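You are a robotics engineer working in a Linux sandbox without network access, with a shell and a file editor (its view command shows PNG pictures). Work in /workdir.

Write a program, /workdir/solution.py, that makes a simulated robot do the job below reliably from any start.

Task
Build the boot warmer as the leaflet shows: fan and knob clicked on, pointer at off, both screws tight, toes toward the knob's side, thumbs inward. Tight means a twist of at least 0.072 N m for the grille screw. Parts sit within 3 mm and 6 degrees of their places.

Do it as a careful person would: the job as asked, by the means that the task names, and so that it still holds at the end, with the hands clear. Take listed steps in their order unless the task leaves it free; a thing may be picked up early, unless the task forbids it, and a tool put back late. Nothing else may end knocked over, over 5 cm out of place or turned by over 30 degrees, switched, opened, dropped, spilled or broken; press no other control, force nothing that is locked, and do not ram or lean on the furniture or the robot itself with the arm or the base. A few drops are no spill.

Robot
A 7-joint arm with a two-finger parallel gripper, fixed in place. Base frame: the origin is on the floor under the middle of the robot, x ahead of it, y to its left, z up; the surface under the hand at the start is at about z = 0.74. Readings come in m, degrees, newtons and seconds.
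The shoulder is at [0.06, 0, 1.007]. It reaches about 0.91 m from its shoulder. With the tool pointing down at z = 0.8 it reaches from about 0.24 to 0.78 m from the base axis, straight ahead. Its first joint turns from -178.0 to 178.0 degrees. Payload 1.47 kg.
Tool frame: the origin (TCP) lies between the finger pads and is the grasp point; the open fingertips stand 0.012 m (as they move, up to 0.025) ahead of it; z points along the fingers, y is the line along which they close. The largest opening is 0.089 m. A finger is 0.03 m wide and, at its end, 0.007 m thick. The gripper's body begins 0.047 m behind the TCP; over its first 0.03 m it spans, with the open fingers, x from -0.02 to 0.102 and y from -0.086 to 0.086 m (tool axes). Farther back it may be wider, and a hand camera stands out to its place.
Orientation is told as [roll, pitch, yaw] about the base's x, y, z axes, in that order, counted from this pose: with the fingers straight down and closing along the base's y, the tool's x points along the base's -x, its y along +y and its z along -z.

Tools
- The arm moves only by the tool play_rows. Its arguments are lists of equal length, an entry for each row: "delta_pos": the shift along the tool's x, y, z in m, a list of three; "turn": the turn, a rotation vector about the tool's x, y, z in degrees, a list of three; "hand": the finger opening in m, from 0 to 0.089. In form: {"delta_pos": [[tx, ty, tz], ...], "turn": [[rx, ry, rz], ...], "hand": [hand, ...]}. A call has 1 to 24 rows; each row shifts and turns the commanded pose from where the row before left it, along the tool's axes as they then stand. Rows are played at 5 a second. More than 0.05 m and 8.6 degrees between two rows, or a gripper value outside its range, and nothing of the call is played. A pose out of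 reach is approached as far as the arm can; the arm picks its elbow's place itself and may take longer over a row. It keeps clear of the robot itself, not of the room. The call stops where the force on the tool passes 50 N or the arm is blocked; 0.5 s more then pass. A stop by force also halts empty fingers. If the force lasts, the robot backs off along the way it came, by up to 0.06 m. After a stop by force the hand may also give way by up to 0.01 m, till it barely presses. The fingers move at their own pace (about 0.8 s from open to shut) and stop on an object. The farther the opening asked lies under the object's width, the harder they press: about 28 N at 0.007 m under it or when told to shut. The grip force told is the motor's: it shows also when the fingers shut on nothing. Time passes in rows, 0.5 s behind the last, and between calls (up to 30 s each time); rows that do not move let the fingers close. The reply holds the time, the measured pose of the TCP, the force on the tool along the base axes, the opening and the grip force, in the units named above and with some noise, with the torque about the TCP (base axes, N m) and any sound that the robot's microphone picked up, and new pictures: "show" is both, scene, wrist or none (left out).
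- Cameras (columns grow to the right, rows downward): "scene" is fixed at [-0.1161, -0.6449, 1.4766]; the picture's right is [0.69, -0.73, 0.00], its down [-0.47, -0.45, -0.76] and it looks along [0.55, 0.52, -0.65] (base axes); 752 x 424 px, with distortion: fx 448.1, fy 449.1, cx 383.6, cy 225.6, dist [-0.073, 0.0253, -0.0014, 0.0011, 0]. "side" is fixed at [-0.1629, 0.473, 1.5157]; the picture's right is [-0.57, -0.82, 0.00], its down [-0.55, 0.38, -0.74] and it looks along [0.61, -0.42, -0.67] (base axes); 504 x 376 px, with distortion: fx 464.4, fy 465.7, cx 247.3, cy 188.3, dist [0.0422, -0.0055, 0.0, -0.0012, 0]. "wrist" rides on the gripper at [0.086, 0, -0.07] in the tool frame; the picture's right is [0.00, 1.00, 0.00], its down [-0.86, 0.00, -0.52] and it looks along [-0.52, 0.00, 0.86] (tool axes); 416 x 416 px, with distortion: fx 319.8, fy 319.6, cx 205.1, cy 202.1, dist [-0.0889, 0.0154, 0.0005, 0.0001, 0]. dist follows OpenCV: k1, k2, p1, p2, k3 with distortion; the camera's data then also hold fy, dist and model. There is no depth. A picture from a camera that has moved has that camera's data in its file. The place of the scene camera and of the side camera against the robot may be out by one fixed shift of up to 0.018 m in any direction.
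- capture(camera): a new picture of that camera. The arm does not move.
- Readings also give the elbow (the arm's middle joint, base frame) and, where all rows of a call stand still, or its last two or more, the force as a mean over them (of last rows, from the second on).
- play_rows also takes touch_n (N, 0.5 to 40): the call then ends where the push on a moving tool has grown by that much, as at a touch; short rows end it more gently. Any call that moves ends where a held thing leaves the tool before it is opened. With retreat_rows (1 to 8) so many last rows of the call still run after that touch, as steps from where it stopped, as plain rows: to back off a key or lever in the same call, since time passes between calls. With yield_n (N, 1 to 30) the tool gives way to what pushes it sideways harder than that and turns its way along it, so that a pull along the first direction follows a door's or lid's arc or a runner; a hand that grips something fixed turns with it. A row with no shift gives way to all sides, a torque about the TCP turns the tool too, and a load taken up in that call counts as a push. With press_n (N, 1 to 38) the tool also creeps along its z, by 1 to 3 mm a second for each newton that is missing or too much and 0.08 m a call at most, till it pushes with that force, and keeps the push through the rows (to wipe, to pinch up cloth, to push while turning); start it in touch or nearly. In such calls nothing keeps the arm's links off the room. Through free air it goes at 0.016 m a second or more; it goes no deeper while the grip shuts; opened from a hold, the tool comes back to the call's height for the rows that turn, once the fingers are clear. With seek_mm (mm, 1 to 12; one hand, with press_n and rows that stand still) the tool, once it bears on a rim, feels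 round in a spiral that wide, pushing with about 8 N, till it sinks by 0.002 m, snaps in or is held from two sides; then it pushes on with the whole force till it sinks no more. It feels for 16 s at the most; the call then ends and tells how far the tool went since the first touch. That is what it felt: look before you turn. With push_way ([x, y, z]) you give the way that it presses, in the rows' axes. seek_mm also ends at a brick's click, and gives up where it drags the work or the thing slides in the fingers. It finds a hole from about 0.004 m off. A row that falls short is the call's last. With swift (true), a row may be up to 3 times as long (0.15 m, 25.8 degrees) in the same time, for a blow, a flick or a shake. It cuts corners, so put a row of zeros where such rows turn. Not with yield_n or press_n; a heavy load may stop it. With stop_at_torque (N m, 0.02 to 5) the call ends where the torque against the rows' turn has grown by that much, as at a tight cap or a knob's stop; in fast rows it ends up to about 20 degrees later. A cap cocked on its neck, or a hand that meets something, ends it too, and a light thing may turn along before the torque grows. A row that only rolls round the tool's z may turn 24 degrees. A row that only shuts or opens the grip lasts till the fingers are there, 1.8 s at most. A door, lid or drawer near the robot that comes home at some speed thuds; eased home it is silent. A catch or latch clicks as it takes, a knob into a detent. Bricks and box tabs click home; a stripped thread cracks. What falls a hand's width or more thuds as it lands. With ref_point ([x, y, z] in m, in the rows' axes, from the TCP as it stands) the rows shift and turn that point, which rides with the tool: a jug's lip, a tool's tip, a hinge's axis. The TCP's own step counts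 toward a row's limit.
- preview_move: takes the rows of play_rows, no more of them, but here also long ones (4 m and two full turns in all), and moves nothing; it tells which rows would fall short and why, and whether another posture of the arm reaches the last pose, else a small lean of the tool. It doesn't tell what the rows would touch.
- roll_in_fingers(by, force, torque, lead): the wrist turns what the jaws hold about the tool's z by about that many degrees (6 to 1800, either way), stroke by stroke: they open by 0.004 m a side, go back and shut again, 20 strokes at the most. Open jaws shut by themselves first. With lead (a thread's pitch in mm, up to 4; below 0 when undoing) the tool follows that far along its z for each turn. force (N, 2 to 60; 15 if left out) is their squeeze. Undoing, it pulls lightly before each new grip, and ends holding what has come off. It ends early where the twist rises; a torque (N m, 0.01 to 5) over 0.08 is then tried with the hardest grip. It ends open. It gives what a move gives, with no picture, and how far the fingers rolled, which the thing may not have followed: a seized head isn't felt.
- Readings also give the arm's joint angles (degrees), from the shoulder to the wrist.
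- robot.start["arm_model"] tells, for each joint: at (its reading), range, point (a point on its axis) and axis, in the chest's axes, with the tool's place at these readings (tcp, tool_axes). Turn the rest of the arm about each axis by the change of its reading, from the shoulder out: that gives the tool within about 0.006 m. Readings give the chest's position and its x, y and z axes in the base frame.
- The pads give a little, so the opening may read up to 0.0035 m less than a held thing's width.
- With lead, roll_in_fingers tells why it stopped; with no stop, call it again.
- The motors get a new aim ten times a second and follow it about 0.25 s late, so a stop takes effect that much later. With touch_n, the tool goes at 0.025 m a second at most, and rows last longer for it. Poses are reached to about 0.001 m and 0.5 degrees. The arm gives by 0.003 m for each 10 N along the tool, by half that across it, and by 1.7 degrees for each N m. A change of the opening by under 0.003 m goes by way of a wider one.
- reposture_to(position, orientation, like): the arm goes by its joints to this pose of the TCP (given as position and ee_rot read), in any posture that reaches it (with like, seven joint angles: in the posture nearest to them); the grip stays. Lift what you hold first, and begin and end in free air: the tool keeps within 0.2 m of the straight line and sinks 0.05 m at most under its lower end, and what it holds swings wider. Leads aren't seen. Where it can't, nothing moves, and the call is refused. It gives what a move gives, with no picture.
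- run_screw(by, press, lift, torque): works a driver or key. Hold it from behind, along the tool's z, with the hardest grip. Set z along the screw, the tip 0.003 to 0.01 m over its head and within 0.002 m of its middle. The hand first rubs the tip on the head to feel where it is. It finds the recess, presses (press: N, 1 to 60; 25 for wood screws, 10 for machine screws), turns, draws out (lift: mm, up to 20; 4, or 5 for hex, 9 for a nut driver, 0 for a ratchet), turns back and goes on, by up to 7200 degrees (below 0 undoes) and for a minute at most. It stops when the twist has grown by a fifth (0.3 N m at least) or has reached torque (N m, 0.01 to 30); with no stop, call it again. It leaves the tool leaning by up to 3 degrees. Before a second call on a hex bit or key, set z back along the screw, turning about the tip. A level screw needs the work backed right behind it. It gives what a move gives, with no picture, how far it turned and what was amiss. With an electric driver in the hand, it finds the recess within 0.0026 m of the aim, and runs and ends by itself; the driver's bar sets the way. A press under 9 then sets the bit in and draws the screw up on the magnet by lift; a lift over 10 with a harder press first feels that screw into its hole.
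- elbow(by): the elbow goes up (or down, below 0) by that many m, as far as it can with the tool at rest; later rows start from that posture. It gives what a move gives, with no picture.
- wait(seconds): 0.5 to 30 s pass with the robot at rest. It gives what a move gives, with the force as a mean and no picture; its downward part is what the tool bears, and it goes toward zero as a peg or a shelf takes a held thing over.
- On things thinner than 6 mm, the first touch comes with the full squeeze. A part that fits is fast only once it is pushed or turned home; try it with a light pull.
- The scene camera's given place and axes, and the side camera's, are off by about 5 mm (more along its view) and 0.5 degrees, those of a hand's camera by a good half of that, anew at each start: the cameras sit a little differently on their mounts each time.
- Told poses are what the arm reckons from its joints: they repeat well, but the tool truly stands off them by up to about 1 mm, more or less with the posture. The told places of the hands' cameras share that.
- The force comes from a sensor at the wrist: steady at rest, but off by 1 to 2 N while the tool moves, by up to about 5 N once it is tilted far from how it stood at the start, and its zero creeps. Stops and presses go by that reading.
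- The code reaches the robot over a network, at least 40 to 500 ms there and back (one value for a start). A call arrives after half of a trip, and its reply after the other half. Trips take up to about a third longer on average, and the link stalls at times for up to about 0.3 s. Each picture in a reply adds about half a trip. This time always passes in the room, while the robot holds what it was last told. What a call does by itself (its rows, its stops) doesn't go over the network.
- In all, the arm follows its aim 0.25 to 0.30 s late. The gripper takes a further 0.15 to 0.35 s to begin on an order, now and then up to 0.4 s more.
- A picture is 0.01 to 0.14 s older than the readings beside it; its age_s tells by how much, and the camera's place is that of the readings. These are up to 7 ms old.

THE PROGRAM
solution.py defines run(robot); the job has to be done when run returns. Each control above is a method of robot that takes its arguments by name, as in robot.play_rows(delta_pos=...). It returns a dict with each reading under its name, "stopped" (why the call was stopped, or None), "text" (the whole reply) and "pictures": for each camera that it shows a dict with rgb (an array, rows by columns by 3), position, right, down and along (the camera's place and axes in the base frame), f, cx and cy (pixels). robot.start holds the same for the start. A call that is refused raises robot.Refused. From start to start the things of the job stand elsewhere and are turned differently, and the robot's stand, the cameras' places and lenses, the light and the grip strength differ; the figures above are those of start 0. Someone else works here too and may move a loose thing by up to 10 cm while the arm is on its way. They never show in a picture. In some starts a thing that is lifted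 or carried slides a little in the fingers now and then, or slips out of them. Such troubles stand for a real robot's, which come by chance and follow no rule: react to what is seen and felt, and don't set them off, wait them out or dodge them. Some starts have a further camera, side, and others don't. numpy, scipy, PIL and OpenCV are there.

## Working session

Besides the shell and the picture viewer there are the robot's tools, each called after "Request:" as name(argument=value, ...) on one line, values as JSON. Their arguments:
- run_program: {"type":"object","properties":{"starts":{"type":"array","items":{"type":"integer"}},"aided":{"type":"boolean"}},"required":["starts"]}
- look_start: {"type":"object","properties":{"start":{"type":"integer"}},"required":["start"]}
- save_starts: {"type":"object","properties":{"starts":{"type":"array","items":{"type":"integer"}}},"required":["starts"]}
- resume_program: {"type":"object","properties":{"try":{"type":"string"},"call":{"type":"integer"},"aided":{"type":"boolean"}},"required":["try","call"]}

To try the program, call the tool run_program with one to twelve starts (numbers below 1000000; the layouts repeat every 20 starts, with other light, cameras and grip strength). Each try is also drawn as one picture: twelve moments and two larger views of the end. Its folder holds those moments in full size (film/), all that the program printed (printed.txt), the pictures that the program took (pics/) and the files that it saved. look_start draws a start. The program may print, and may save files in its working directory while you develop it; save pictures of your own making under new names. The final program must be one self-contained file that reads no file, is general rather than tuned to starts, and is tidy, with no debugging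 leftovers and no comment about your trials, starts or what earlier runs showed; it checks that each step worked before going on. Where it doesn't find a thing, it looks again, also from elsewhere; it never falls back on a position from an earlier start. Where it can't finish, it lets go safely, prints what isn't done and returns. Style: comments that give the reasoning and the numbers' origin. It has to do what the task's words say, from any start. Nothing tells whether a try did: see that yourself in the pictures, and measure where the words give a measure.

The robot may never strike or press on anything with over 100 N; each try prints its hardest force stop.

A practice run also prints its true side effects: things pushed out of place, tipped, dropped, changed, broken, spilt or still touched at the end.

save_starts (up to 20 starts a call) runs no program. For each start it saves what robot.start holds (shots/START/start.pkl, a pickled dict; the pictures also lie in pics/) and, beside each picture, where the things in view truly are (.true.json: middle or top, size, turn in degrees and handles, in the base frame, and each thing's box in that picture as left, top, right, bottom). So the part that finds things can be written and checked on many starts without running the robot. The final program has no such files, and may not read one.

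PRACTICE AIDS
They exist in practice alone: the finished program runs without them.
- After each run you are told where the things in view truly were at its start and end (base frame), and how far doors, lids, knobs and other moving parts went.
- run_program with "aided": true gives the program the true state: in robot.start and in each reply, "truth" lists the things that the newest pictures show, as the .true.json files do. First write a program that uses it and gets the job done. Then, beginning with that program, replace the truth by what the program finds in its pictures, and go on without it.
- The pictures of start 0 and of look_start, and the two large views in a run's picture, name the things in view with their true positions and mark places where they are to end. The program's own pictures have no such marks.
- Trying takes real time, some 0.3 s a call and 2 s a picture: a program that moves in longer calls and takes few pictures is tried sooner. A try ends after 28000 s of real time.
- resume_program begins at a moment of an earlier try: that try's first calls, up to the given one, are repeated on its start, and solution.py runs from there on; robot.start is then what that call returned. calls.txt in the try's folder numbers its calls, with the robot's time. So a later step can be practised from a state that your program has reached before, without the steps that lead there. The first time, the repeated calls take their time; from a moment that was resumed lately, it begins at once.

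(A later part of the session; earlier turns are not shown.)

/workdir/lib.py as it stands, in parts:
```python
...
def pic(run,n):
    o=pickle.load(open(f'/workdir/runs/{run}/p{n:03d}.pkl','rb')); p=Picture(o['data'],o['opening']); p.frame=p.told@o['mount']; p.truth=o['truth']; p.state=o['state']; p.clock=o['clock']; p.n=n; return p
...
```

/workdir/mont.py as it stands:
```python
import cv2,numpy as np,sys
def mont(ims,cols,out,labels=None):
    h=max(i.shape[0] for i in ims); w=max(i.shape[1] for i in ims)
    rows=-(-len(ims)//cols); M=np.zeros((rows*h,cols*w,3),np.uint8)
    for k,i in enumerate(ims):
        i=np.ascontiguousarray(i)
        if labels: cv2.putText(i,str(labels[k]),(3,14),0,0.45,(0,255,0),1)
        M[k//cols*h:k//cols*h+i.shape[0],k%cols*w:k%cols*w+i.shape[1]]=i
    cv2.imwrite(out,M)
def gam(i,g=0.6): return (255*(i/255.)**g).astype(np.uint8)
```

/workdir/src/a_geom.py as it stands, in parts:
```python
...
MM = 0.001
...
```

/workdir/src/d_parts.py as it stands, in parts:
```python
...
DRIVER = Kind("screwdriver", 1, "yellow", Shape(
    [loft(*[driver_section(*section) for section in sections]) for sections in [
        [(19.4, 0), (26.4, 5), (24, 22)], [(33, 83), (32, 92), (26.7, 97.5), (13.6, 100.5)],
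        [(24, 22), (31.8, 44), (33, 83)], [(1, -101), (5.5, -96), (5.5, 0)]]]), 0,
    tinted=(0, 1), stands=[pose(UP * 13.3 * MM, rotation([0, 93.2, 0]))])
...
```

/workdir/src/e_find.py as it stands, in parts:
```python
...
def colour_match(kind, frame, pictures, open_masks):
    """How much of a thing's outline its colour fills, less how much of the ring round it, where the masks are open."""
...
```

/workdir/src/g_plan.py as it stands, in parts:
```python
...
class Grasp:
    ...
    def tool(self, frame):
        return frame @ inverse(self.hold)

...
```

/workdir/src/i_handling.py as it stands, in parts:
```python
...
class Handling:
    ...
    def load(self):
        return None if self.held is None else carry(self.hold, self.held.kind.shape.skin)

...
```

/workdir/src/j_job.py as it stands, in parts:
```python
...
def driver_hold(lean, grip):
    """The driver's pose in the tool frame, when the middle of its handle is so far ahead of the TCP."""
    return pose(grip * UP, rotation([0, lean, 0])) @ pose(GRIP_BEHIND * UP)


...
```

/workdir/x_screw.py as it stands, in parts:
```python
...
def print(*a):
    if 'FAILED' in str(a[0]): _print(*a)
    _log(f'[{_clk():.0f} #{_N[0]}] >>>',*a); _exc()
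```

```bash
cd /workdir && ls runs | grep "^03[3-9]"; for r in runs/033*; do echo $r; grep -n "touched" $r/log.txt | head; done; r=$(ls -d runs/033* | head -1); awk '/touched/{f=1} f{print} /strokes/{if(f) exit}' $r/log.txt | grep -v picture | cut -c1-150 | head -60
```

```text
033_start3
034_start21
034_start25
034_start26
034_start28
035_start25
035_start26
035_start29
035_start32
036_start25
036_start26
036_start29
036_start30
037_start25
037_start26
037_start29
037_start30
038_start40
038_start42
038_start43
038_start44
039_start40
runs/033_start3
42:touched
111:touched
touched
      #225 play5  t322 p[0.4842, 0.0992, 0.982] [0.1, 0.2, -122.2] F[0.2, 0.7, 2.2] Tz0.0 op31.6/26.0 q7 -45 
      #226 play8  t324 p[0.4841, 0.0994, 0.9816] [-0.1, -0.1, 58.0] F[-0.5, -0.1, 3.2] Tz0.01 op31.6/26.4 q7 134 
      #227 play13  t328 p[0.4843, 0.0995, 0.9854] [0.0, 0.1, -32.2] F[-0.1, 0.3, -0.7] Tz0.0 op31.6/26.3 q7 -134 
      #229 play3 T2 t330 p[0.4845, 0.0995, 0.9818] [0.0, 0.1, -32.2] F[-0.5, 0.1, 0.6] Tz0.0 op31.6/26.1 q7 -134 ["stopped in row 3: the force on the 
      #230 play5  t331 p[0.484, 0.0995, 0.9816] [0.1, 0.2, -122.2] F[0.1, 0.5, 2.1] Tz-0.01 op31.6/26.6 q7 -45 
      #231 play8  t334 p[0.4842, 0.0993, 0.9811] [0.0, 0.0, 58.0] F[-0.6, 0.8, 4.7] Tz0.0 op31.6/26.1 q7 134 
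      #232 play13  t337 p[0.4841, 0.0998, 0.9837] [0.1, -0.1, -32.1] F[-0.5, 0.3, -1.0] Tz0.0 op31.6/26.2 q7 -134 
      #234 play3 T2 t339 p[0.484, 0.0999, 0.9811] [0.1, -0.1, -32.2] F[-0.6, -0.1, 0.3] Tz0.0 op31.6/26.1 q7 -134 ["stopped in row 3: the force on the
      #235 play5  t340 p[0.4841, 0.0998, 0.9809] [0.1, 0.1, -122.5] F[-0.5, 0.4, 2.7] Tz-0.01 op31.6/26.6 q7 -44 
      #236 play8  t343 p[0.4847, 0.0999, 0.9804] [0.0, 0.2, 57.7] F[-0.4, 0.7, 4.2] Tz0.0 op31.6/26.6 q7 134 
      #237 play13  t346 p[0.484, 0.0997, 0.9831] [0.1, 0.1, -32.2] F[-0.2, 0.2, -0.8] Tz0.0 op31.6/25.9 q7 -134 
      #239 play3 T2 t348 p[0.4846, 0.0997, 0.976] [0.2, 0.0, -31.8] F[0.0, 0.0, 0.4] Tz0.0 op31.6/25.7 q7 -135 ["stopped in row 3: the force on the to
      #240 play5  t350 p[0.4844, 0.0995, 0.9758] [0.2, 0.1, -122.3] F[0.1, 0.6, 3.0] Tz0.0 op31.6/25.2 q7 -45 
      #241 play8  t352 p[0.4843, 0.0999, 0.9755] [0.1, 0.0, 57.9] F[-0.6, 1.4, 4.4] Tz0.0 op31.6/25.6 q7 134 
      #242 play13  t356 p[0.4837, 0.0999, 0.9784] [0.1, -0.3, -32.1] F[-0.4, 0.1, -0.4] Tz-0.01 op31.6/25.6 q7 -134 
      #244 play3 T2 t357 p[0.4843, 0.1001, 0.9754] [0.1, -0.1, -32.2] F[-0.1, 0.5, 0.2] Tz0.0 op31.6/25.3 q7 -134 ["stopped in row 3: the force on the
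      #245 play5  t359 p[0.4844, 0.0994, 0.9751] [0.1, 0.1, -122.2] F[0.3, -0.8, 2.6] Tz-0.01 op31.6/25.6 q7 -45 
      #246 play8  t361 p[0.4844, 0.1003, 0.9747] [0.0, 0.2, 57.8] F[-0.4, 0.2, 4.3] Tz0.01 op31.6/25.4 q7 134 
      #247 play13  t365 p[0.4843, 0.0994, 0.9776] [0.1, 0.0, -32.3] F[-0.1, 0.2, -0.6] Tz0.0 op31.6/25.7 q7 -134 
      #249 play3 T2 t366 p[0.4845, 0.0997, 0.9747] [0.2, 0.0, -31.8] F[0.0, 0.2, 0.3] Tz0.0 op31.6/25.7 q7 -135 ["stopped in row 3: the force on the t
      #250 play5  t368 p[0.4844, 0.0996, 0.9745] [0.2, 0.0, -122.2] F[-0.1, 0.1, 3.1] Tz0.0 op31.6/25.4 q7 -45 
      #251 play8  t370 p[0.4846, 0.1, 0.9741] [0.1, 0.1, 57.8] F[-0.2, 0.0, 3.9] Tz0.01 op31.6/25.4 q7 134 
      #252 play13  t374 p[0.4843, 0.1001, 0.977] [0.1, 0.0, -32.1] F[-0.2, -0.1, -0.7] Tz0.0 op31.6/25.2 q7 -135 
      #254 play3 T2 t375 p[0.4844, 0.0997, 0.9749] [0.2, -0.1, -32.2] F[0.4, 0.3, -0.9] Tz0.0 op31.6/25.5 q7 -134 ["stopped in row 3: the force on the
      #255 play5  t377 p[0.484, 0.0996, 0.9742] [0.3, 0.0, -121.7] F[-0.1, 0.5, -0.1] Tz0.01 op31.6/25.3 q7 -45 
      #256 play8  t379 p[0.4837, 0.1003, 0.9737] [-0.2, 0.1, 58.2] F[-0.3, 0.3, 3.2] Tz0.0 op31.6/25.9 q7 134 
      #257 play13  t383 p[0.4835, 0.0995, 0.9773] [0.0, -0.3, -32.1] F[-0.2, 0.0, -0.7] Tz0.0 op31.6/25.3 q7 -134 
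      #259 play3 T2 t384 p[0.4839, 0.1003, 0.9735] [0.1, -0.3, -32.2] F[-0.3, 0.6, 0.2] Tz0.0 op31.6/25.7 q7 -134 ["stopped in row 3: the force on the
      #260 play5  t386 p[0.4843, 0.0992, 0.9735] [0.2, 0.1, -122.2] F[-0.1, 0.4, 2.3] Tz0.0 op31.6/25.7 q7 -45 
      #261 play8  t389 p[0.4844, 0.1, 0.973] [0.0, 0.1, 57.9] F[-1.2, 1.0, 4.3] Tz0.0 op31.6/25.7 q7 134 
      #262 play13  t392 p[0.4842, 0.0995, 0.9763] [0.0, -0.1, -32.1] F[-0.2, 0.2, -0.6] Tz0.0 op31.6/25.2 q7 -135 
      #264 play3 T2 t394 p[0.4844, 0.0998, 0.9728] [0.1, -0.1, -32.2] F[-0.3, 0.6, 0.0] Tz0.01 op31.6/25.4 q7 -134 ["stopped in row 3: the force on th
      #265 play5  t396 p[0.4846, 0.0996, 0.9728] [0.1, 0.0, -122.2] F[0.4, 0.2, 2.9] Tz0.06 op31.6/26.0 q7 -45 
      #266 play8  t397 p[0.4846, 0.0999, 0.9727] [0.2, -0.1, -131.3] F[0.3, 0.4, 1.9] Tz-0.03 op31.6/25.5 q7 -36 ['stopped in row 2: the torque grew b
strokes 8
```

```bash
cd /workdir && grep "MAP" runs/039*/log.txt | cut -c1-110 | head -40; grep -A22 "^clock" runs/039*/log.txt | cut -c1-200 | head -30; python3 -c "
import pickle;s=pickle.load(open('shots/0/start.pkl','rb'));print(s['arm_model']['range'])"; cat src/h_steps.py
```

```text
MAP first [0.2, 0.1, 14.5] F [-0.06, 0.18, -0.28] T [-0.035, -0.036, 0.0]
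MAP free 0 0 [0.1, -0.5, 18.1] F [0.01, 0.11, 0.84] T [0.02, -0.002, 0.01]
MAP down 0 0 [-0.1, -0.1, 14.4] F [0.03, 0.21, -0.24] T [-0.012, -0.019, 0.01]
MAP free -1 0 [-1.4, -0.5, 18.8] F [-0.02, 0.18, 0.88] T [0.039, -0.015, 0.01]
MAP down -1 0 [-0.6, -0.8, 14.8] F [0.36, 0.03, 0.54] T [0.004, 0.03, 0.0]
MAP free 0 -1 [-0.1, -1.1, 18.8] F [-0.09, -0.04, 0.76] T [-0.009, 0.011, 0.0]
MAP down 0 -1 [-0.4, -1.2, 15.3] F [0.37, 0.43, 0.32] T [-0.225, 0.057, 0.0]
MAP free 0 1 [-0.8, 0.0, 18.0] F [-0.31, 0.03, 0.72] T [0.015, 0.039, 0.01]
MAP down 0 1 [-0.2, -0.1, 14.6] F [0.26, 0.15, -0.1] T [0.021, 0.088, 0.0]
MAP free 1 0 [0.2, -1.7, 18.1] F [-0.17, 0.25, 0.77] T [0.043, 0.025, 0.01]
MAP down 1 0 [-0.0, -1.1, 15.9] F [0.04, 0.08, 0.57] T [0.019, -0.012, 0.0]
MAP free -1 -1 [-1.8, -2.6, 18.4] F [0.03, -0.02, 0.52] T [0.0, 0.0, 0.01]
MAP down -1 -1 [-1.9, -2.6, 16.8] F [-0.14, 0.12, -0.34] T [-0.008, 0.021, 0.0]
MAP free -1 1 [-1.6, -0.5, 17.9] F [-0.01, 0.04, 0.63] T [0.019, -0.012, 0.01]
MAP down -1 1 [-1.2, -0.9, 16.0] F [0.26, -0.03, 0.42] T [0.005, 0.04, 0.01]
MAP free 1 -1 [-0.2, -2.4, 17.9] F [-0.13, -0.07, 0.57] T [-0.008, 0.021, 0.01]
MAP down 1 -1 [0.1, -2.5, 16.7] F [-0.05, 0.08, -0.05] T [0.002, 0.02, 0.01]
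MAP free 1 1 [0.3, -0.4, 18.3] F [-0.17, 0.05, 0.81] T [0.002, 0.02, 0.01]
MAP down 1 1 [0.0, -0.7, 14.6] F [0.01, 0.15, 0.05] T [-0.042, -0.015, 0.0]
MAP free -2 0 [-2.9, -1.4, 18.6] F [-0.08, 0.17, 0.78] T [0.021, 0.008, 0.0]
MAP down -2 0 [-2.9, -1.4, 16.6] F [-0.17, 0.27, -0.29] T [0.023, 0.027, 0.0]
MAP free 0 -2 [-1.2, -3.4, 18.0] F [-0.02, 0.08, 0.81] T [0.011, 0.009, 0.01]
MAP down 0 -2 [-0.8, -3.7, 16.5] F [-0.02, 0.18, 0.0] T [0.014, 0.029, 0.01]
MAP free 0 2 [-0.9, 0.5, 18.6] F [-0.04, 0.2, 0.95] T [0.021, 0.008, 0.0]
MAP down 0 2 [-0.3, -0.2, 14.5] F [0.25, -0.11, 0.21] T [0.047, 0.055, 0.01]
MAP free 2 0 [1.0, -1.7, 18.9] F [-0.32, 0.35, 0.73] T [0.054, 0.034, 0.01]
MAP down 2 0 [1.1, -1.5, 15.6] F [-0.34, 0.42, 0.36] T [-0.06, 0.007, 0.0]
MAP free -2 -1 [-2.5, -1.9, 18.6] F [-0.2, 0.02, 0.77] T [0.014, 0.029, 0.01]
MAP down -2 -1 [-2.8, -2.2, 16.5] F [-0.05, 0.16, -0.02] T [0.01, -0.001, 0.01]
MAP free -2 1 [-2.7, -0.3, 18.5] F [-0.2, 0.03, 0.67] T [-0.01, 0.001, 0.01]
MAP down -2 1 [-2.5, -0.4, 16.4] F [-0.14, 0.22, -0.03] T [0.023, 0.027, 0.02]
MAP free -1 -2 [-1.8, -3.2, 19.0] F [-0.32, 0.15, 0.73] T [0.016, 0.048, 0.01]
MAP down -1 -2 [-2.1, -3.5, 16.5] F [-0.01, 0.24, -0.06] T [0.021, 0.008, 0.0]
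MAP free -1 2 [-1.8, 0.3, 18.6] F [-0.19, 0.14, 0.66] T [0.031, 0.006, 0.01]
MAP down -1 2 [-1.6, 1.2, 16.1] F [0.49, -0.09, -0.3] T [-0.003, 0.141, 0.0]
MAP free 1 -2 [-1.0, -2.9, 18.7] F [-0.16, 0.15, 0.73] T [0.011, 0.009, 0.01]
MAP down 1 -2 [-1.0, -2.9, 16.4] F [-0.12, 0.03, -0.5] T [-0.011, -0.009, 0.0]
MAP free 1 2 [-0.6, 1.1, 18.8] F [-0.08, 0.13, 0.7] T [0.019, -0.012, 0.01]
MAP down 1 2 [0.2, 0.9, 15.9] F [-0.14, -0.11, 0.21] T [0.091, -0.001, 0.01]
MAP free 2 -1 [0.9, -1.8, 19.0] F [-0.09, 0.19, 0.76] T [0.02, -0.002, 0.01]
clock: 309.7
position: [0.4845, -0.0507, 0.9921]
ee_rot: [0.0, 0.1, 172.8]
force: [-0.1, 0.0, -0.7]
torque: [0.02, 0.0, 0.0]
opening: 0.0316
gripper_force: 26.1
joint angles: [-9.0, -8.9, 2.1, 122.4, 0.3, 66.4, 0.1]
elbow: [0.0668, 0.001, 1.3048]
joints allow a turn about the tool's z of: [180.0, -180.0]
chest position: [0.0001, -0.0, 1.007]
chest axes: [[1.0, 0.0, 0.0], [0.0, 1.0, 0.0], [0.0, 0.0, 1.0]]
      #237 play24 T1 t314 p[0.4851, -0.0509, 0.9825] [0.1, 0.0, 172.8] F[0.0, -0.2, 0.3] Tz0.0 op31.6/26.4 q7 0 ["stopped in row 18: the force on the tool changed by as much as was asked; the commande
      #238 play3  t315 p[0.4851, -0.0508, 0.9825] [0.1, 0.0, 172.8] F[-0.1, -0.2, 0.2] Tz0.0 op31.6/26.5 q7 0 
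MAP first [0.2, 0.1, 14.5] F [-0.06, 0.18, -0.28] T [-0.035, -0.036, 0.0]
      #239 play2  t316 p[0.485, -0.0506, 0.9862] [0.0, 0.0, 172.8] F[0.0, -0.1, -0.7] Tz-0.01 op31.6/26.6 q7 0 
      #240 play3  t318 p[0.485, -0.0505, 0.9861] [0.0, 0.0, 172.8] F[0.0, -0.2, -0.8] Tz-0.01 op31.6/26.3 q7 0 
MAP free 0 0 [0.1, -0.5, 18.1] F [0.01, 0.11, 0.84] T [0.02, -0.002, 0.01]
      #241 play22 T1 t322 p[0.4848, -0.0506, 0.9824] [0.1, 0.0, 172.8] F[0.0, -0.2, 0.5] Tz-0.01 op31.6/26.5 q7 0 ["stopped in row 17: the force on the tool changed by as much as was asked; the comman
      #242 play3  t323 p[0.4848, -0.0506, 0.9824] [0.1, 0.0, 172.8] F[0.1, -0.2, 0.3] Tz-0.01 op31.6/26.0 q7 0 
MAP down 0 0 [-0.1, -0.1, 14.4] F [0.03, 0.21, -0.24] T [-0.012, -0.019, 0.01]
      picture 7
      #244 play1  t324 p[0.485, -0.0507, 0.9875] [0.0, 0.0, 172.8] F[-0.2, -0.2, -0.6] Tz-0.01 op31.6/25.8 q7 0 
[[-175.0, 175.0], [-116.0, 118.0], [-175.0, 175.0], [-3.0, 181.0], [-175.0, 175.0], [-95.0, 178.0], [-175.0, 175.0]]
# ---------------------------------------------------------------- the leaflet's steps

class Seat:
    """A part's place on the base, in mm from the middle of its top: where the foot ends up and where it first meets
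    its mate, which way it is turned, and by how much it may drop home where the hand cannot follow it."""

    def __init__(self, kind, at, foot, entry, yaw=0, slack=0, floor=None, clicks=False, mouth=None):
        self.kind, self.frame = kind, spin(yaw, np.array([*at, foot]) * MM)
        self.depth, self.slack, self.clicks = (entry - foot) * MM, slack * MM, clicks
        self.floor = None if floor is None else floor * MM  # the fingers must stay so high over the foot
        self.mouth = None if mouth is None else Mark(mouth(entry - foot), 1)  # the dark opening of a mate that has play
        self.forces = (1.5, 2) if kind is SCREW else (3, 7, 12, 20)  # N; a screw, held by its round head, tips easily
        self.thing, self.turned = None, 0.0

    def goals(self, base):
        same = twins(SCREW if self.kind is FAN else self.kind)  # the fan may go on at any turn
        return [base @ self.frame @ twin for twin in same]


def leaflet_steps():
    """The seats in the leaflet's order. A screw's seat is where it stands on its thread, before it is turned."""
    wide, narrow = functools.partial(oblong, 33.2, 23.2), functools.partial(oblong, 18.2, 12.2)
    return [Seat(FAN, POCKET, -35, -22, clicks=True), Seat(FILTER, POCKET, -8, 0, floor=9.2), Seat(GRILLE, POCKET, 0, 8),
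            *[Seat(SCREW, at, -6.7, 4, floor=12.5, mouth=functools.partial(circle, 6.2)) for at in SCREW_HOLES],
            Seat(KNOB, KNOB_SHAFT, 0, 12, clicks=True),  # its pointer is then toward -x, where OFF is printed
            *[Seat(POD, at, -31, 0, slack=12, floor=21) for at in BOOT_SOCKETS],
            *[Seat(BOOT_TUBE, at, -19, 0, floor=21) for at in BOOT_SOCKETS],
            *[Seat(COLLAR, at, 0, 91, slack=26, mouth=wide) for at in BOOT_SOCKETS],
            *[Seat(BOOT, at, 72, 91, mouth=wide) for at in BOOT_SOCKETS],
            *[Seat(GLOVE_TUBE, at, -22, 0, floor=24) for at in GLOVE_SOCKETS],
            *[Seat(GLOVE, at, 27, 43, yaw, mouth=narrow) for at, yaw in zip(GLOVE_SOCKETS, (0, 180))]]
```

```bash
cd /workdir && sed -n '108,200p' runs/033_start3/log.txt | grep -v "picture" | cut -c1-135 | head -64; grep -n "Phillips\|cross\|recess\|screw" -r shots/0/*.json shots/0/pics/*.true.json 2>/dev/null | head -5
```

```text
      #286 play2  t422 p[0.5719, 0.0998, 0.9888] [0.1, 0.1, -169.3] F[-0.1, 0.1, -0.7] Tz0.0 op31.6/25.5 q7 0 
      #287 play18  t426 p[0.5716, 0.0998, 0.9886] [0.1, 0.2, -34.3] F[0.1, 0.0, -0.9] Tz0.0 op31.6/25.8 q7 -134 
      #288 play9 T2 t428 p[0.5722, 0.0998, 0.9806] [0.1, 0.2, -34.4] F[0.0, 0.1, 0.2] Tz0.0 op31.6/25.5 q7 -134 ["stopped in row 5: the
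touched
      #289 play5  t430 p[0.5721, 0.0998, 0.9804] [-0.1, 0.0, -124.4] F[-0.1, 0.2, 2.6] Tz0.0 op31.6/25.9 q7 -44 
      #290 play8  t432 p[0.5725, 0.098, 0.9801] [0.1, -0.3, 55.6] F[0.0, -0.6, 3.9] Tz0.0 op31.6/26.0 q7 134 
      #291 play13  t435 p[0.5719, 0.0996, 0.9828] [0.0, 0.1, -34.7] F[-0.2, 0.1, -0.6] Tz0.0 op31.6/25.6 q7 -133 
      #293 play3 T2 t437 p[0.5722, 0.0993, 0.98] [-0.1, 0.2, -34.1] F[0.0, 0.2, -0.1] Tz0.0 op31.6/25.7 q7 -134 ["stopped in row 3: the
      #294 play5  t439 p[0.5722, 0.0993, 0.9798] [-0.1, 0.2, -124.5] F[0.2, -0.3, 1.8] Tz0.0 op31.6/25.7 q7 -44 
      #295 play8  t441 p[0.5723, 0.0991, 0.9793] [0.0, 0.0, 55.4] F[0.1, -0.2, 3.6] Tz-0.01 op31.6/26.1 q7 135 
      #296 play13  t445 p[0.5719, 0.0997, 0.982] [0.2, 0.1, -34.4] F[-0.4, 0.3, -1.0] Tz0.0 op31.6/25.6 q7 -133 
      #298 play3 T2 t446 p[0.572, 0.0999, 0.9773] [0.2, 0.0, -34.5] F[0.0, 0.2, 0.3] Tz0.0 op31.6/25.1 q7 -133 ["stopped in row 3: the 
      #299 play5  t448 p[0.5722, 0.0997, 0.9771] [-0.1, 0.0, -124.5] F[0.8, 0.1, 2.2] Tz-0.01 op31.6/25.3 q7 -44 
      #300 play8  t451 p[0.5727, 0.099, 0.9767] [0.0, -0.1, 55.5] F[-0.1, -0.8, 3.6] Tz0.0 op31.6/25.4 q7 134 
      #301 play13  t454 p[0.572, 0.0994, 0.9795] [0.0, 0.0, -34.4] F[0.2, 0.2, -1.1] Tz0.0 op31.6/25.1 q7 -133 
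      #303 play3 T2 t456 p[0.5721, 0.0998, 0.9766] [0.0, 0.1, -34.5] F[0.0, 0.1, 0.4] Tz0.0 op31.6/24.9 q7 -133 ["stopped in row 3: the
      #304 play5  t457 p[0.5721, 0.0997, 0.9764] [0.0, 0.1, -124.5] F[0.8, 0.6, 1.8] Tz0.0 op31.6/24.8 q7 -44 
      #305 play8  t460 p[0.5722, 0.0998, 0.9762] [-0.1, 0.1, 55.6] F[-0.3, -0.3, 3.6] Tz0.01 op31.6/25.6 q7 135 
      #306 play13  t463 p[0.5721, 0.099, 0.9796] [0.0, 0.1, -34.6] F[0.1, -0.1, -0.8] Tz0.0 op31.6/25.1 q7 -133 
      #308 play3 T2 t465 p[0.5718, 0.0997, 0.976] [0.0, 0.1, -34.4] F[-0.1, 0.1, 0.0] Tz0.0 op31.6/25.4 q7 -133 ["stopped in row 3: the
      #309 play5  t467 p[0.572, 0.0998, 0.9758] [0.0, 0.1, -124.6] F[-0.4, 0.0, 2.4] Tz0.0 op31.6/25.8 q7 -44 
      #310 play8  t469 p[0.5721, 0.0995, 0.9755] [-0.2, 0.0, 55.5] F[-0.6, -0.1, 3.8] Tz0.0 op31.6/24.5 q7 135 
      #311 play13  t472 p[0.5722, 0.0991, 0.9781] [0.1, 0.0, -34.5] F[-0.1, 0.2, -1.0] Tz0.0 op31.6/25.2 q7 -133 
      #313 play3 T2 t474 p[0.5724, 0.0994, 0.9716] [0.1, 0.0, -34.6] F[-0.1, 0.2, 0.1] Tz0.0 op31.6/25.0 q7 -133 ["stopped in row 3: th
      #314 play5  t476 p[0.5723, 0.0997, 0.9714] [-0.2, -0.2, -124.4] F[-0.7, -0.5, 3.8] Tz0.0 op31.6/25.2 q7 -44 
      #315 play8  t478 p[0.5732, 0.0999, 0.9707] [-0.5, -0.5, 55.6] F[2.0, -0.5, 2.6] Tz0.02 op31.6/25.6 q7 135 
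      #316 play13  t482 p[0.572, 0.0995, 0.9737] [-0.2, 0.1, -34.7] F[0.1, 0.2, -1.2] Tz-0.01 op31.6/24.4 q7 -132 
      #318 play3 T2 t483 p[0.5722, 0.1001, 0.9714] [-0.2, 0.1, -34.1] F[0.1, 0.2, 0.0] Tz0.01 op31.6/24.5 q7 -133 ["stopped in row 3: t
      #319 play5  t485 p[0.572, 0.0998, 0.9712] [-0.2, 0.1, -124.4] F[-0.1, -0.1, 3.6] Tz0.01 op31.6/25.5 q7 -44 
      #320 play8  t487 p[0.5724, 0.0996, 0.9707] [-0.2, -0.1, 55.3] F[0.7, -0.4, 3.0] Tz0.0 op31.6/25.5 q7 135 
      #321 play13  t491 p[0.5722, 0.0992, 0.9733] [0.0, 0.0, -34.6] F[-0.1, 0.3, -0.9] Tz-0.01 op31.6/25.2 q7 -132 
      #323 play3 T2 t492 p[0.5719, 0.0994, 0.9703] [0.0, -0.1, -34.6] F[-0.1, 0.1, -0.1] Tz0.0 op31.6/25.3 q7 -132 ["stopped in row 3: 
      #324 play5  t494 p[0.5723, 0.0994, 0.9701] [-0.1, -0.1, -124.5] F[-0.2, 0.0, 2.3] Tz0.0 op31.6/25.5 q7 -44 
      #325 play8  t496 p[0.5722, 0.0992, 0.9698] [-0.1, -0.1, 55.6] F[-0.1, 0.1, 3.6] Tz0.01 op31.6/25.4 q7 135 
      #326 play13  t500 p[0.5719, 0.0999, 0.9724] [-0.1, 0.2, -34.4] F[0.0, 0.2, -0.8] Tz0.0 op31.6/25.2 q7 -133 
      #328 play3 T2 t502 p[0.5714, 0.1002, 0.9686] [-0.1, 0.3, -34.5] F[-0.3, 0.4, -1.0] Tz0.0 op31.6/25.3 q7 -133 ["stopped in row 3: 
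      #329 play5  t503 p[0.5713, 0.0999, 0.9662] [-0.7, 0.2, -124.3] F[-1.7, 2.5, -0.4] Tz0.01 op31.6/24.8 q7 -44 
      #330 play8  t506 p[0.5725, 0.0989, 0.9664] [-0.3, 0.1, 56.1] F[1.1, -1.1, 1.3] Tz0.05 op31.6/25.5 q7 134 
      #331 play13  t509 p[0.5718, 0.1001, 0.9709] [0.1, 0.0, -34.3] F[0.1, 0.1, -1.1] Tz0.0 op31.6/25.1 q7 -133 
      #333 play3 T2 t511 p[0.5714, 0.1004, 0.9685] [0.1, 0.1, -34.4] F[0.1, 0.6, -1.2] Tz-0.01 op31.6/25.3 q7 -133 ["stopped in row 3: 
      #334 play5  t512 p[0.5719, 0.0999, 0.9671] [-0.3, 0.0, -124.2] F[-0.6, 1.4, -0.6] Tz0.01 op31.6/25.1 q7 -44 
      #335 play8  t515 p[0.5726, 0.0989, 0.9659] [-0.2, 0.2, 55.9] F[1.2, -0.8, -0.2] Tz0.01 op31.6/25.4 q7 135 
      #336 play13  t518 p[0.5722, 0.0994, 0.9705] [0.1, 0.1, -34.5] F[-0.2, 0.3, -1.0] Tz0.0 op31.6/25.0 q7 -133 
      #338 play3 T2 t520 p[0.5718, 0.0999, 0.9686] [0.1, 0.0, -34.5] F[-0.1, 0.2, -1.0] Tz0.0 op31.6/25.1 q7 -133 ["stopped in row 3: t
      #339 play5  t521 p[0.5718, 0.0998, 0.9657] [-0.2, 0.0, -124.3] F[-0.5, 1.3, -1.0] Tz0.01 op31.6/25.6 q7 -44 
      #340 play8  t524 p[0.5722, 0.0995, 0.9655] [-0.5, 0.2, 55.7] F[1.0, -0.8, -0.7] Tz0.01 op31.6/25.4 q7 135 
      #341 play13  t527 p[0.5724, 0.0992, 0.9707] [-0.2, 0.2, -34.6] F[0.2, 0.0, -1.1] Tz0.0 op31.6/24.9 q7 -132 
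      #343 play3 T2 t529 p[0.5719, 0.0997, 0.9656] [-0.1, 0.3, -34.5] F[-0.4, 0.5, -0.1] Tz0.01 op31.6/24.9 q7 -132 ["stopped in row 3:
      #344 play5  t531 p[0.572, 0.1, 0.9656] [-0.2, 0.0, -124.3] F[-1.4, 0.7, 3.6] Tz0.03 op31.6/25.0 q7 -44 
      #345 play8  t533 p[0.5735, 0.099, 0.9655] [-0.6, -0.2, 55.3] F[1.3, -0.4, 5.0] Tz0.01 op31.6/24.8 q7 135 
      #346 play13  t536 p[0.5721, 0.0991, 0.9681] [-0.1, 0.3, -34.6] F[-0.1, 0.3, -1.0] Tz0.0 op31.6/25.2 q7 -133 
      #348 play3 T2 t538 p[0.5721, 0.0994, 0.9657] [-0.1, 0.4, -34.6] F[-0.3, 0.3, 0.0] Tz0.01 op31.6/25.1 q7 -133 ["stopped in row 3: 
      #349 play5  t540 p[0.572, 0.1, 0.9657] [-0.3, -0.2, -124.4] F[-0.4, 1.0, 2.8] Tz0.01 op31.6/24.9 q7 -44 
      #350 play8  t542 p[0.5731, 0.0987, 0.9657] [-0.7, -0.4, 55.4] F[1.4, -0.7, 4.9] Tz0.02 op31.6/24.9 q7 135 
      #351 play13  t546 p[0.572, 0.0995, 0.9676] [0.0, 0.4, -34.6] F[-0.2, 0.5, -0.9] Tz0.0 op31.6/25.1 q7 -133 
      #353 play3 T2 t547 p[0.5721, 0.0999, 0.9659] [0.0, 0.4, -34.1] F[0.1, 0.4, -0.3] Tz0.0 op31.6/25.2 q7 -133 ["stopped in row 3: th
strokes 12
      #354 play1  t548 p[0.5721, 0.0999, 0.9659] [0.0, 0.3, -36.2] F[-0.2, 0.0, -0.2] Tz0.0 op31.6/25.0 q7 -131 
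      #355 play1  t549 p[0.5721, 0.0999, 0.9659] [-0.1, 0.3, -38.4] F[0.2, 0.1, -0.3] Tz0.0 op31.6/25.2 q7 -129 
      #356 play1  t550 p[0.5721, 0.0999, 0.9659] [-0.1, 0.3, -40.1] F[0.0, 0.2, -0.1] Tz0.0 op31.6/25.5 q7 -127 
      #357 play2  t551 p[0.5715, 0.0997, 0.9853] [-0.1, 0.3, -40.1] F[-0.1, 0.4, -0.9] Tz0.0 op31.6/25.3 q7 -127 
[551 #358] >>> tightened: screw
      #359 play2  t553 p[0.5717, 0.0999, 1.0398] [-0.1, 0.3, -40.1] F[-0.4, 0.6, -0.9] Tz0.01 op31.6/25.2 q7 -128 
      #360 repo  t555 p[0.321, 0.0799, 0.9904] [0.1, 45.1, -92.3] F[0.4, 0.7, -0.9] Tz0.03 op31.6/25.2 q7 -119 
shots/0/pics/000_scene.true.json:1:{"time_s": 0.0, "things": [{"name": "filter pad", "centre": [0.338, -0.38, 0.748], "size": [0.058, 0.058, 0.016], "yaw": 76.0, "tilt": 0, "foot_top_z": [0.74, 0.756], "box": [431, 321, 474, 360]}, {"name": "fan grille", "centre": [0.382, -0.262, 0.752], "size": [0.066, 0.108, 0.025], "yaw": -107.0, "tilt": 0, "foot_top_z": [0.74, 0.765], "box": [395, 279, 444, 314]}, {"name": "scent pod", "centre": [0.359, 0.294, 0.758], "size": [0.04, 0.03, 0.036], "yaw": 134.0, "tilt": 0, "foot_top_z": [0.74, 0.776]}, {"name": "boot tube", "centre": [0.306, 0.187, 0.795], "size": [0.04, 0.03, 0.11], "yaw": 103.0, "tilt": 0, "foot_top_z": [0.74, 0.85], "box": [249, 183, 275, 226]}, {"name": "drip collar", "centre": [0.575, 0.331, 0.746], "size": [0.058, 0.05, 0.012], "yaw": -77.0, "tilt": 0, "foot_top_z": [0.74, 0.752], "box": [299, 151, 324, 166]}, {"name": "boot nozzle", "centre": [0.563, 0.184, 0.77], "size": [0.047, 0.072, 0.06], "yaw": -45.0, "tilt": 0, "foot_top_z": [0.74, 0.8], "box": [332, 160, 350, 181]}, {"name": "glove tube", "centre": [0.353, 0.351, 0.772], "size": [0.025, 0.019, 0.065], "yaw": 153.0, "tilt": 0, "foot_top_z": [0.74, 0.805], "box": [237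, 167, 251, 191]}, {"name": "glove nozzle", "centre": [0.511, -0.255, 0.775], "size": [0.053, 0.026, 0.07], "yaw": 150.0, "tilt": 0, "foot_top_z": [0.74, 0.81], "box": [444, 239, 467, 269]}, {"name": "scent pod", "centre": [0.397, 0.423, 0.758], "size": [0.04, 0.03, 0.036], "yaw": 121.0, "tilt": 0, "foot_top_z": [0.74, 0.776], "box": [238, 161, 254, 176]}, {"name": "boot tube", "centre": [0.382, 0.086, 0.795], "size": [0.04, 0.03, 0.11], "yaw": -9.0, "tilt": 0, "foot_top_z": [0.74, 0.85], "box": [300, 185, 323, 230]}, {"name": "drip collar", "centre": [0.419, 0.2, 0.746], "size": [0.058, 0.05, 0.012], "yaw": 31.0, "tilt": 0, "foot_top_z": [0.74, 0.752], "box": [286, 190, 302, 208]}, {"name": "boot nozzle", "centre": [0.678, 0.398, 0.77], "size": [0.047, 0.072, 0.06], "yaw": -114.0, "tilt": 0, "foot_top_z": [0.74, 0.8], "box": [311, 121, 335, 143]}, {"name": "glove tube", "centre": [0.6, 0.26, 0.772], "size": [0.025, 0.019, 0.065], "yaw": -13.0, "tilt": 0, "foot_top_z": [0.74, 0.805], "box": [327, 144, 338, 167]}, {"name": "glove nozzle", "centre": [0.723, -0.33, 0.775], "size": [0.053, 0.026, 0.07], "yaw": -73.0, "tilt": 0, "foot_top_z": [0.74, 0.81], "box": [520, 209, 545, 238]}, {"name": "fan wheel", "centre": [0.435, -0.505, 0.752], "size": [0.049, 0.046, 0.024], "yaw": 93.0, "tilt": 0, "foot_top_z": [0.74, 0.764], "box": [522, 334, 547, 359]}, {"name": "grille screw", "centre": [0.595, -0.372, 0.75], "size": [0.009, 0.009, 0.02], "yaw": -135.0, "tilt": 0, "foot_top_z": [0.74, 0.76], "box": [517, 262, 521, 270]}]}
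shots/0/pics/000_side.true.json:1:{"time_s": 0.0, "things": [{"name": "filter pad", "centre": [0.338, -0.38, 0.748], "size": [0.058, 0.058, 0.016], "yaw": 76.0, "tilt": 0, "foot_top_z": [0.74, 0.756], "box": [401, 161, 435, 184]}, {"name": "fan grille", "centre": [0.382, -0.262, 0.752], "size": [0.066, 0.108, 0.025], "yaw": -107.0, "tilt": 0, "foot_top_z": [0.74, 0.765], "box": [354, 168, 391, 198]}, {"name": "scent pod", "centre": [0.359, 0.294, 0.758], "size": [0.04, 0.03, 0.036], "yaw": 134.0, "tilt": 0, "foot_top_z": [0.74, 0.776], "box": [165, 283, 187, 305]}, {"name": "boot tube", "centre": [0.306, 0.187, 0.795], "size": [0.04, 0.03, 0.11], "yaw": 103.0, "tilt": 0, "foot_top_z": [0.74, 0.85], "box": [224, 244, 249, 298]}, {"name": "drip collar", "centre": [0.575, 0.331, 0.746], "size": [0.058, 0.05, 0.012], "yaw": -77.0, "tilt": 0, "foot_top_z": [0.74, 0.752], "box": [98, 221, 133, 249]}, {"name": "boot nozzle", "centre": [0.563, 0.184, 0.77], "size": [0.047, 0.072, 0.06], "yaw": -45.0, "tilt": 0, "foot_top_z": [0.74, 0.8], "box": [159, 190, 191, 220]}, {"name": "glove tube", "centre": [0.353, 0.351, 0.772], "size": [0.025, 0.019, 0.065], "yaw": 153.0, "tilt": 0, "foot_top_z": [0.74, 0.805], "box": [141, 287, 157, 318]}, {"name": "glove nozzle", "centre": [0.511, -0.255, 0.775], "size": [0.053, 0.026, 0.07], "yaw": 150.0, "tilt": 0, "foot_top_z": [0.74, 0.81], "box": [328, 132, 340, 160]}, {"name": "scent pod", "centre": [0.397, 0.423, 0.758], "size": [0.04, 0.03, 0.036], "yaw": 121.0, "tilt": 0, "foot_top_z": [0.74, 0.776], "box": [92, 301, 119, 325]}, {"name": "boot tube", "centre": [0.382, 0.086, 0.795], "size": [0.04, 0.03, 0.11], "yaw": -9.0, "tilt": 0, "foot_top_z": [0.74, 0.85], "box": [247, 200, 267, 251]}, {"name": "drip collar", "centre": [0.419, 0.2, 0.746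], "size": [0.058, 0.05, 0.012], "yaw": 31.0, "tilt": 0, "foot_top_z": [0.74, 0.752], "box": [186, 239, 220, 268]}, {"name": "boot nozzle", "centre": [0.678, 0.398, 0.77], "size": [0.047, 0.072, 0.06], "yaw": -114.0, "tilt": 0, "foot_top_z": [0.74, 0.8], "box": [54, 196, 82, 223]}, {"name": "glove tube", "centre": [0.6, 0.26, 0.772], "size": [0.025, 0.019, 0.065], "yaw": -13.0, "tilt": 0, "foot_top_z": [0.74, 0.805], "box": [132, 192, 145, 220]}, {"name": "glove nozzle", "centre": [0.723, -0.33, 0.775], "size": [0.053, 0.026, 0.07], "yaw": -73.0, "tilt": 0, "foot_top_z": [0.74, 0.81], "box": [297, 91, 312, 116]}, {"name": "fan wheel", "centre": [0.435, -0.505, 0.752], "size": [0.049, 0.046, 0.024], "yaw": 93.0, "tilt": 0, "foot_top_z": [0.74, 0.764], "box": [411, 131, 431, 144]}, {"name": "grille screw", "centre": [0.595, -0.372, 0.75], "size": [0.009, 0.009, 0.02], "yaw": -135.0, "tilt": 0, "foot_top_z": [0.74, 0.76]}]}
shots/0/pics/000_wrist.true.json:1:{"time_s": 0.0, "things": [{"name": "filter pad", "centre": [0.338, -0.38, 0.748], "size": [0.058, 0.058, 0.016], "yaw": 76.0, "tilt": 0, "foot_top_z": [0.74, 0.756]}, {"name": "fan grille", "centre": [0.382, -0.262, 0.752], "size": [0.066, 0.108, 0.025], "yaw": -107.0, "tilt": 0, "foot_top_z": [0.74, 0.765]}, {"name": "scent pod", "centre": [0.359, 0.294, 0.758], "size": [0.04, 0.03, 0.036], "yaw": 134.0, "tilt": 0, "foot_top_z": [0.74, 0.776]}, {"name": "boot tube", "centre": [0.306, 0.187, 0.795], "size": [0.04, 0.03, 0.11], "yaw": 103.0, "tilt": 0, "foot_top_z": [0.74, 0.85]}, {"name": "drip collar", "centre": [0.575, 0.331, 0.746], "size": [0.058, 0.05, 0.012], "yaw": -77.0, "tilt": 0, "foot_top_z": [0.74, 0.752], "box": [395, 185, 428, 228]}, {"name": "boot nozzle", "centre": [0.563, 0.184, 0.77], "size": [0.047,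 0.072, 0.06], "yaw": -45.0, "tilt": 0, "foot_top_z": [0.74, 0.8], "box": [293, 183, 349, 239]}, {"name": "glove tube", "centre": [0.353, 0.351, 0.772], "size": [0.025, 0.019, 0.065], "yaw": 153.0, "tilt": 0, "foot_top_z": [0.74, 0.805]}, {"name": "glove nozzle", "centre": [0.511, -0.255, 0.775], "size": [0.053, 0.026, 0.07], "yaw": 150.0, "tilt": 0, "foot_top_z": [0.74, 0.81]}, {"name": "scent pod", "centre": [0.397, 0.423, 0.758], "size": [0.04, 0.03, 0.036], "yaw": 121.0, "tilt": 0, "foot_top_z": [0.74, 0.776]}, {"name": "boot tube", "centre": [0.382, 0.086, 0.795], "size": [0.04, 0.03, 0.11], "yaw": -9.0, "tilt": 0, "foot_top_z": [0.74, 0.85], "box": [215, -3, 278, 69]}, {"name": "drip collar", "centre": [0.419, 0.2, 0.746], "size": [0.058, 0.05, 0.012], "yaw": 31.0, "tilt": 0, "foot_top_z": [0.74, 0.752], "box": [312, 31, 382, 111]}, {"name": "boot nozzle", "centre": [0.678, 0.398, 0.77], "size": [0.047, 0.072, 0.06], "yaw": -114.0, "tilt": 0, "foot_top_z": [0.74, 0.8], "box": [410, 259, 427, 295]}, {"name": "glove tube", "centre": [0.6, 0.26, 0.772], "size": [0.025, 0.019, 0.065], "yaw": -13.0, "tilt": 0, "foot_top_z": [0.74, 0.805], "box": [351, 213, 395, 261]}, {"name": "glove nozzle", "centre": [0.723, -0.33, 0.775], "size": [0.053, 0.026, 0.07], "yaw": -73.0, "tilt": 0, "foot_top_z": [0.74, 0.81]}, {"name": "fan wheel", "centre": [0.435, -0.505, 0.752], "size": [0.049, 0.046, 0.024], "yaw": 93.0, "tilt": 0, "foot_top_z": [0.74, 0.764]}, {"name": "grille screw", "centre": [0.595, -0.372, 0.75], "size": [0.009, 0.009, 0.02], "yaw": -135.0, "tilt": 0, "foot_top_z": [0.74, 0.76]}]}
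```

```bash
cd /workdir && grep -B1 "driver lean" runs/038_start42/log.txt | grep picture | awk '{print $2}' | tr '\n' ' ' > /tmp/ns; cat /tmp/ns; grep -n -A22 "^def colour_match" src/e_find.py; cat > t20.py <<'E'
from lib import *
ns=[int(x) for x in open('/tmp/ns').read().split()]
for n in ns:
    p=pic('038_start42',n); mask=np.ones_like(p.clear); out=[]
    for G in (2,4,6,10,14,18,22):
        m=[(colour_match(DRIVER,p.tool@driver_hold(l,G*MM),[p],[mask]),l) for l in range(-20,21,2)]
        out.append(f'G{G}:{max(m)[1]:3d}({max(m)[0]:.2f})')
    print(n,*out)
ims=[]
for n in ns[:1]+ns[2:3]+ns[-3:-1]:
    p=pic('038_start42',n); ims.append(gam(p.rgb,0.8)[...,::-1].copy())
mont(ims,4,'v/a.png')
E
python3 t20.py
```

```text
59 62 65 68 71 74 77 92 148:def colour_match(kind, frame, pictures, open_masks):
149-    """How much of a thing's outline its colour fills, less how much of the ring round it, where the masks are open."""
150-    sums = np.zeros(4)
151-    for picture, mask in zip(pictures, open_masks):
152-        corner, inside, ring = stamp(picture, kind, frame)
153-        value = window(picture.likeness(kind.colour), corner, inside.shape, 0)
154-        counted = window(mask, corner, inside.shape, 0) > 0
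155-        sums += [value[inside & counted].sum(), (inside & counted).sum(), value[ring & counted].sum(), (ring & counted).sum()]
156-        sums[1] += 0.15 * (inside & ~counted).sum()  # what is hidden is poor evidence
157-    return sums[0] / max(sums[1], 1) - sums[2] / max(sums[3], 1)
158-
159-
160-def guesses(picture, mask, kind, rests, level):
161-    """Rough poses of a kind in one picture: its drawing, at every turn, is slid over each patch of its colour."""
162-    value = np.where(mask > 0, picture.likeness(kind.colour), 0.3).astype(np.float32)
163-    patches = cv2.morphologyEx(np.uint8(value > 0.5), cv2.MORPH_CLOSE, np.ones((3, 3), np.uint8))
164-    _, _, stats, centres = cv2.connectedComponentsWithStats(patches)
165-    found = []
166-    for (left, top, width, height, area), centre in zip(stats[1:], centres[1:]):
167-        for rest in rests if area >= 5 else ():
168-            tinted = np.vstack([kind.shape.solids[index].corners for index in kind.tinted[:1 if kind is DRIVER else None]])
169-            anchor = (tinted.min(0) + tinted.max(0)) / 2
170-            z = level + carry(rest, anchor)[2]
59 G2: 18(0.18) G4: 16(0.20) G6: 12(0.19) G10: 10(0.17) G14:-20(0.41) G18:-18(0.60) G22: -2(0.82)
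62 G2: 12(0.30) G4: 10(0.32) G6:  8(0.35) G10:  4(0.65) G14:  0(0.82) G18:  0(0.81) G22: -4(0.63)
65 G2:  4(0.40) G4:  2(0.42) G6:  0(0.49) G10: -2(0.70) G14: -4(0.74) G18:  0(0.63) G22: 14(0.48)
68 G2: -4(0.37) G4: -6(0.40) G6: -8(0.45) G10:-10(0.54) G14: -8(0.43) G18: 10(0.28) G22: 20(0.14)
71 G2: -6(0.37) G4: -8(0.39) G6: -8(0.43) G10:-12(0.51) G14:-10(0.39) G18: 10(0.26) G22: 20(0.13)
74 G2: -6(0.35) G4: -8(0.37) G6:-10(0.41) G10:-12(0.48) G14:-10(0.34) G18: 10(0.23) G22: 20(0.10)
77 G2: -8(0.35) G4:-10(0.35) G6:-12(0.37) G10:-14(0.41) G14:-10(0.26) G18: 10(0.17) G22: 20(0.06)
92 G2:-12(0.31) G4:-12(0.30) G6:-16(0.34) G10:-16(0.41) G14:  2(0.29) G18: 10(0.21) G22: 20(0.10)
```

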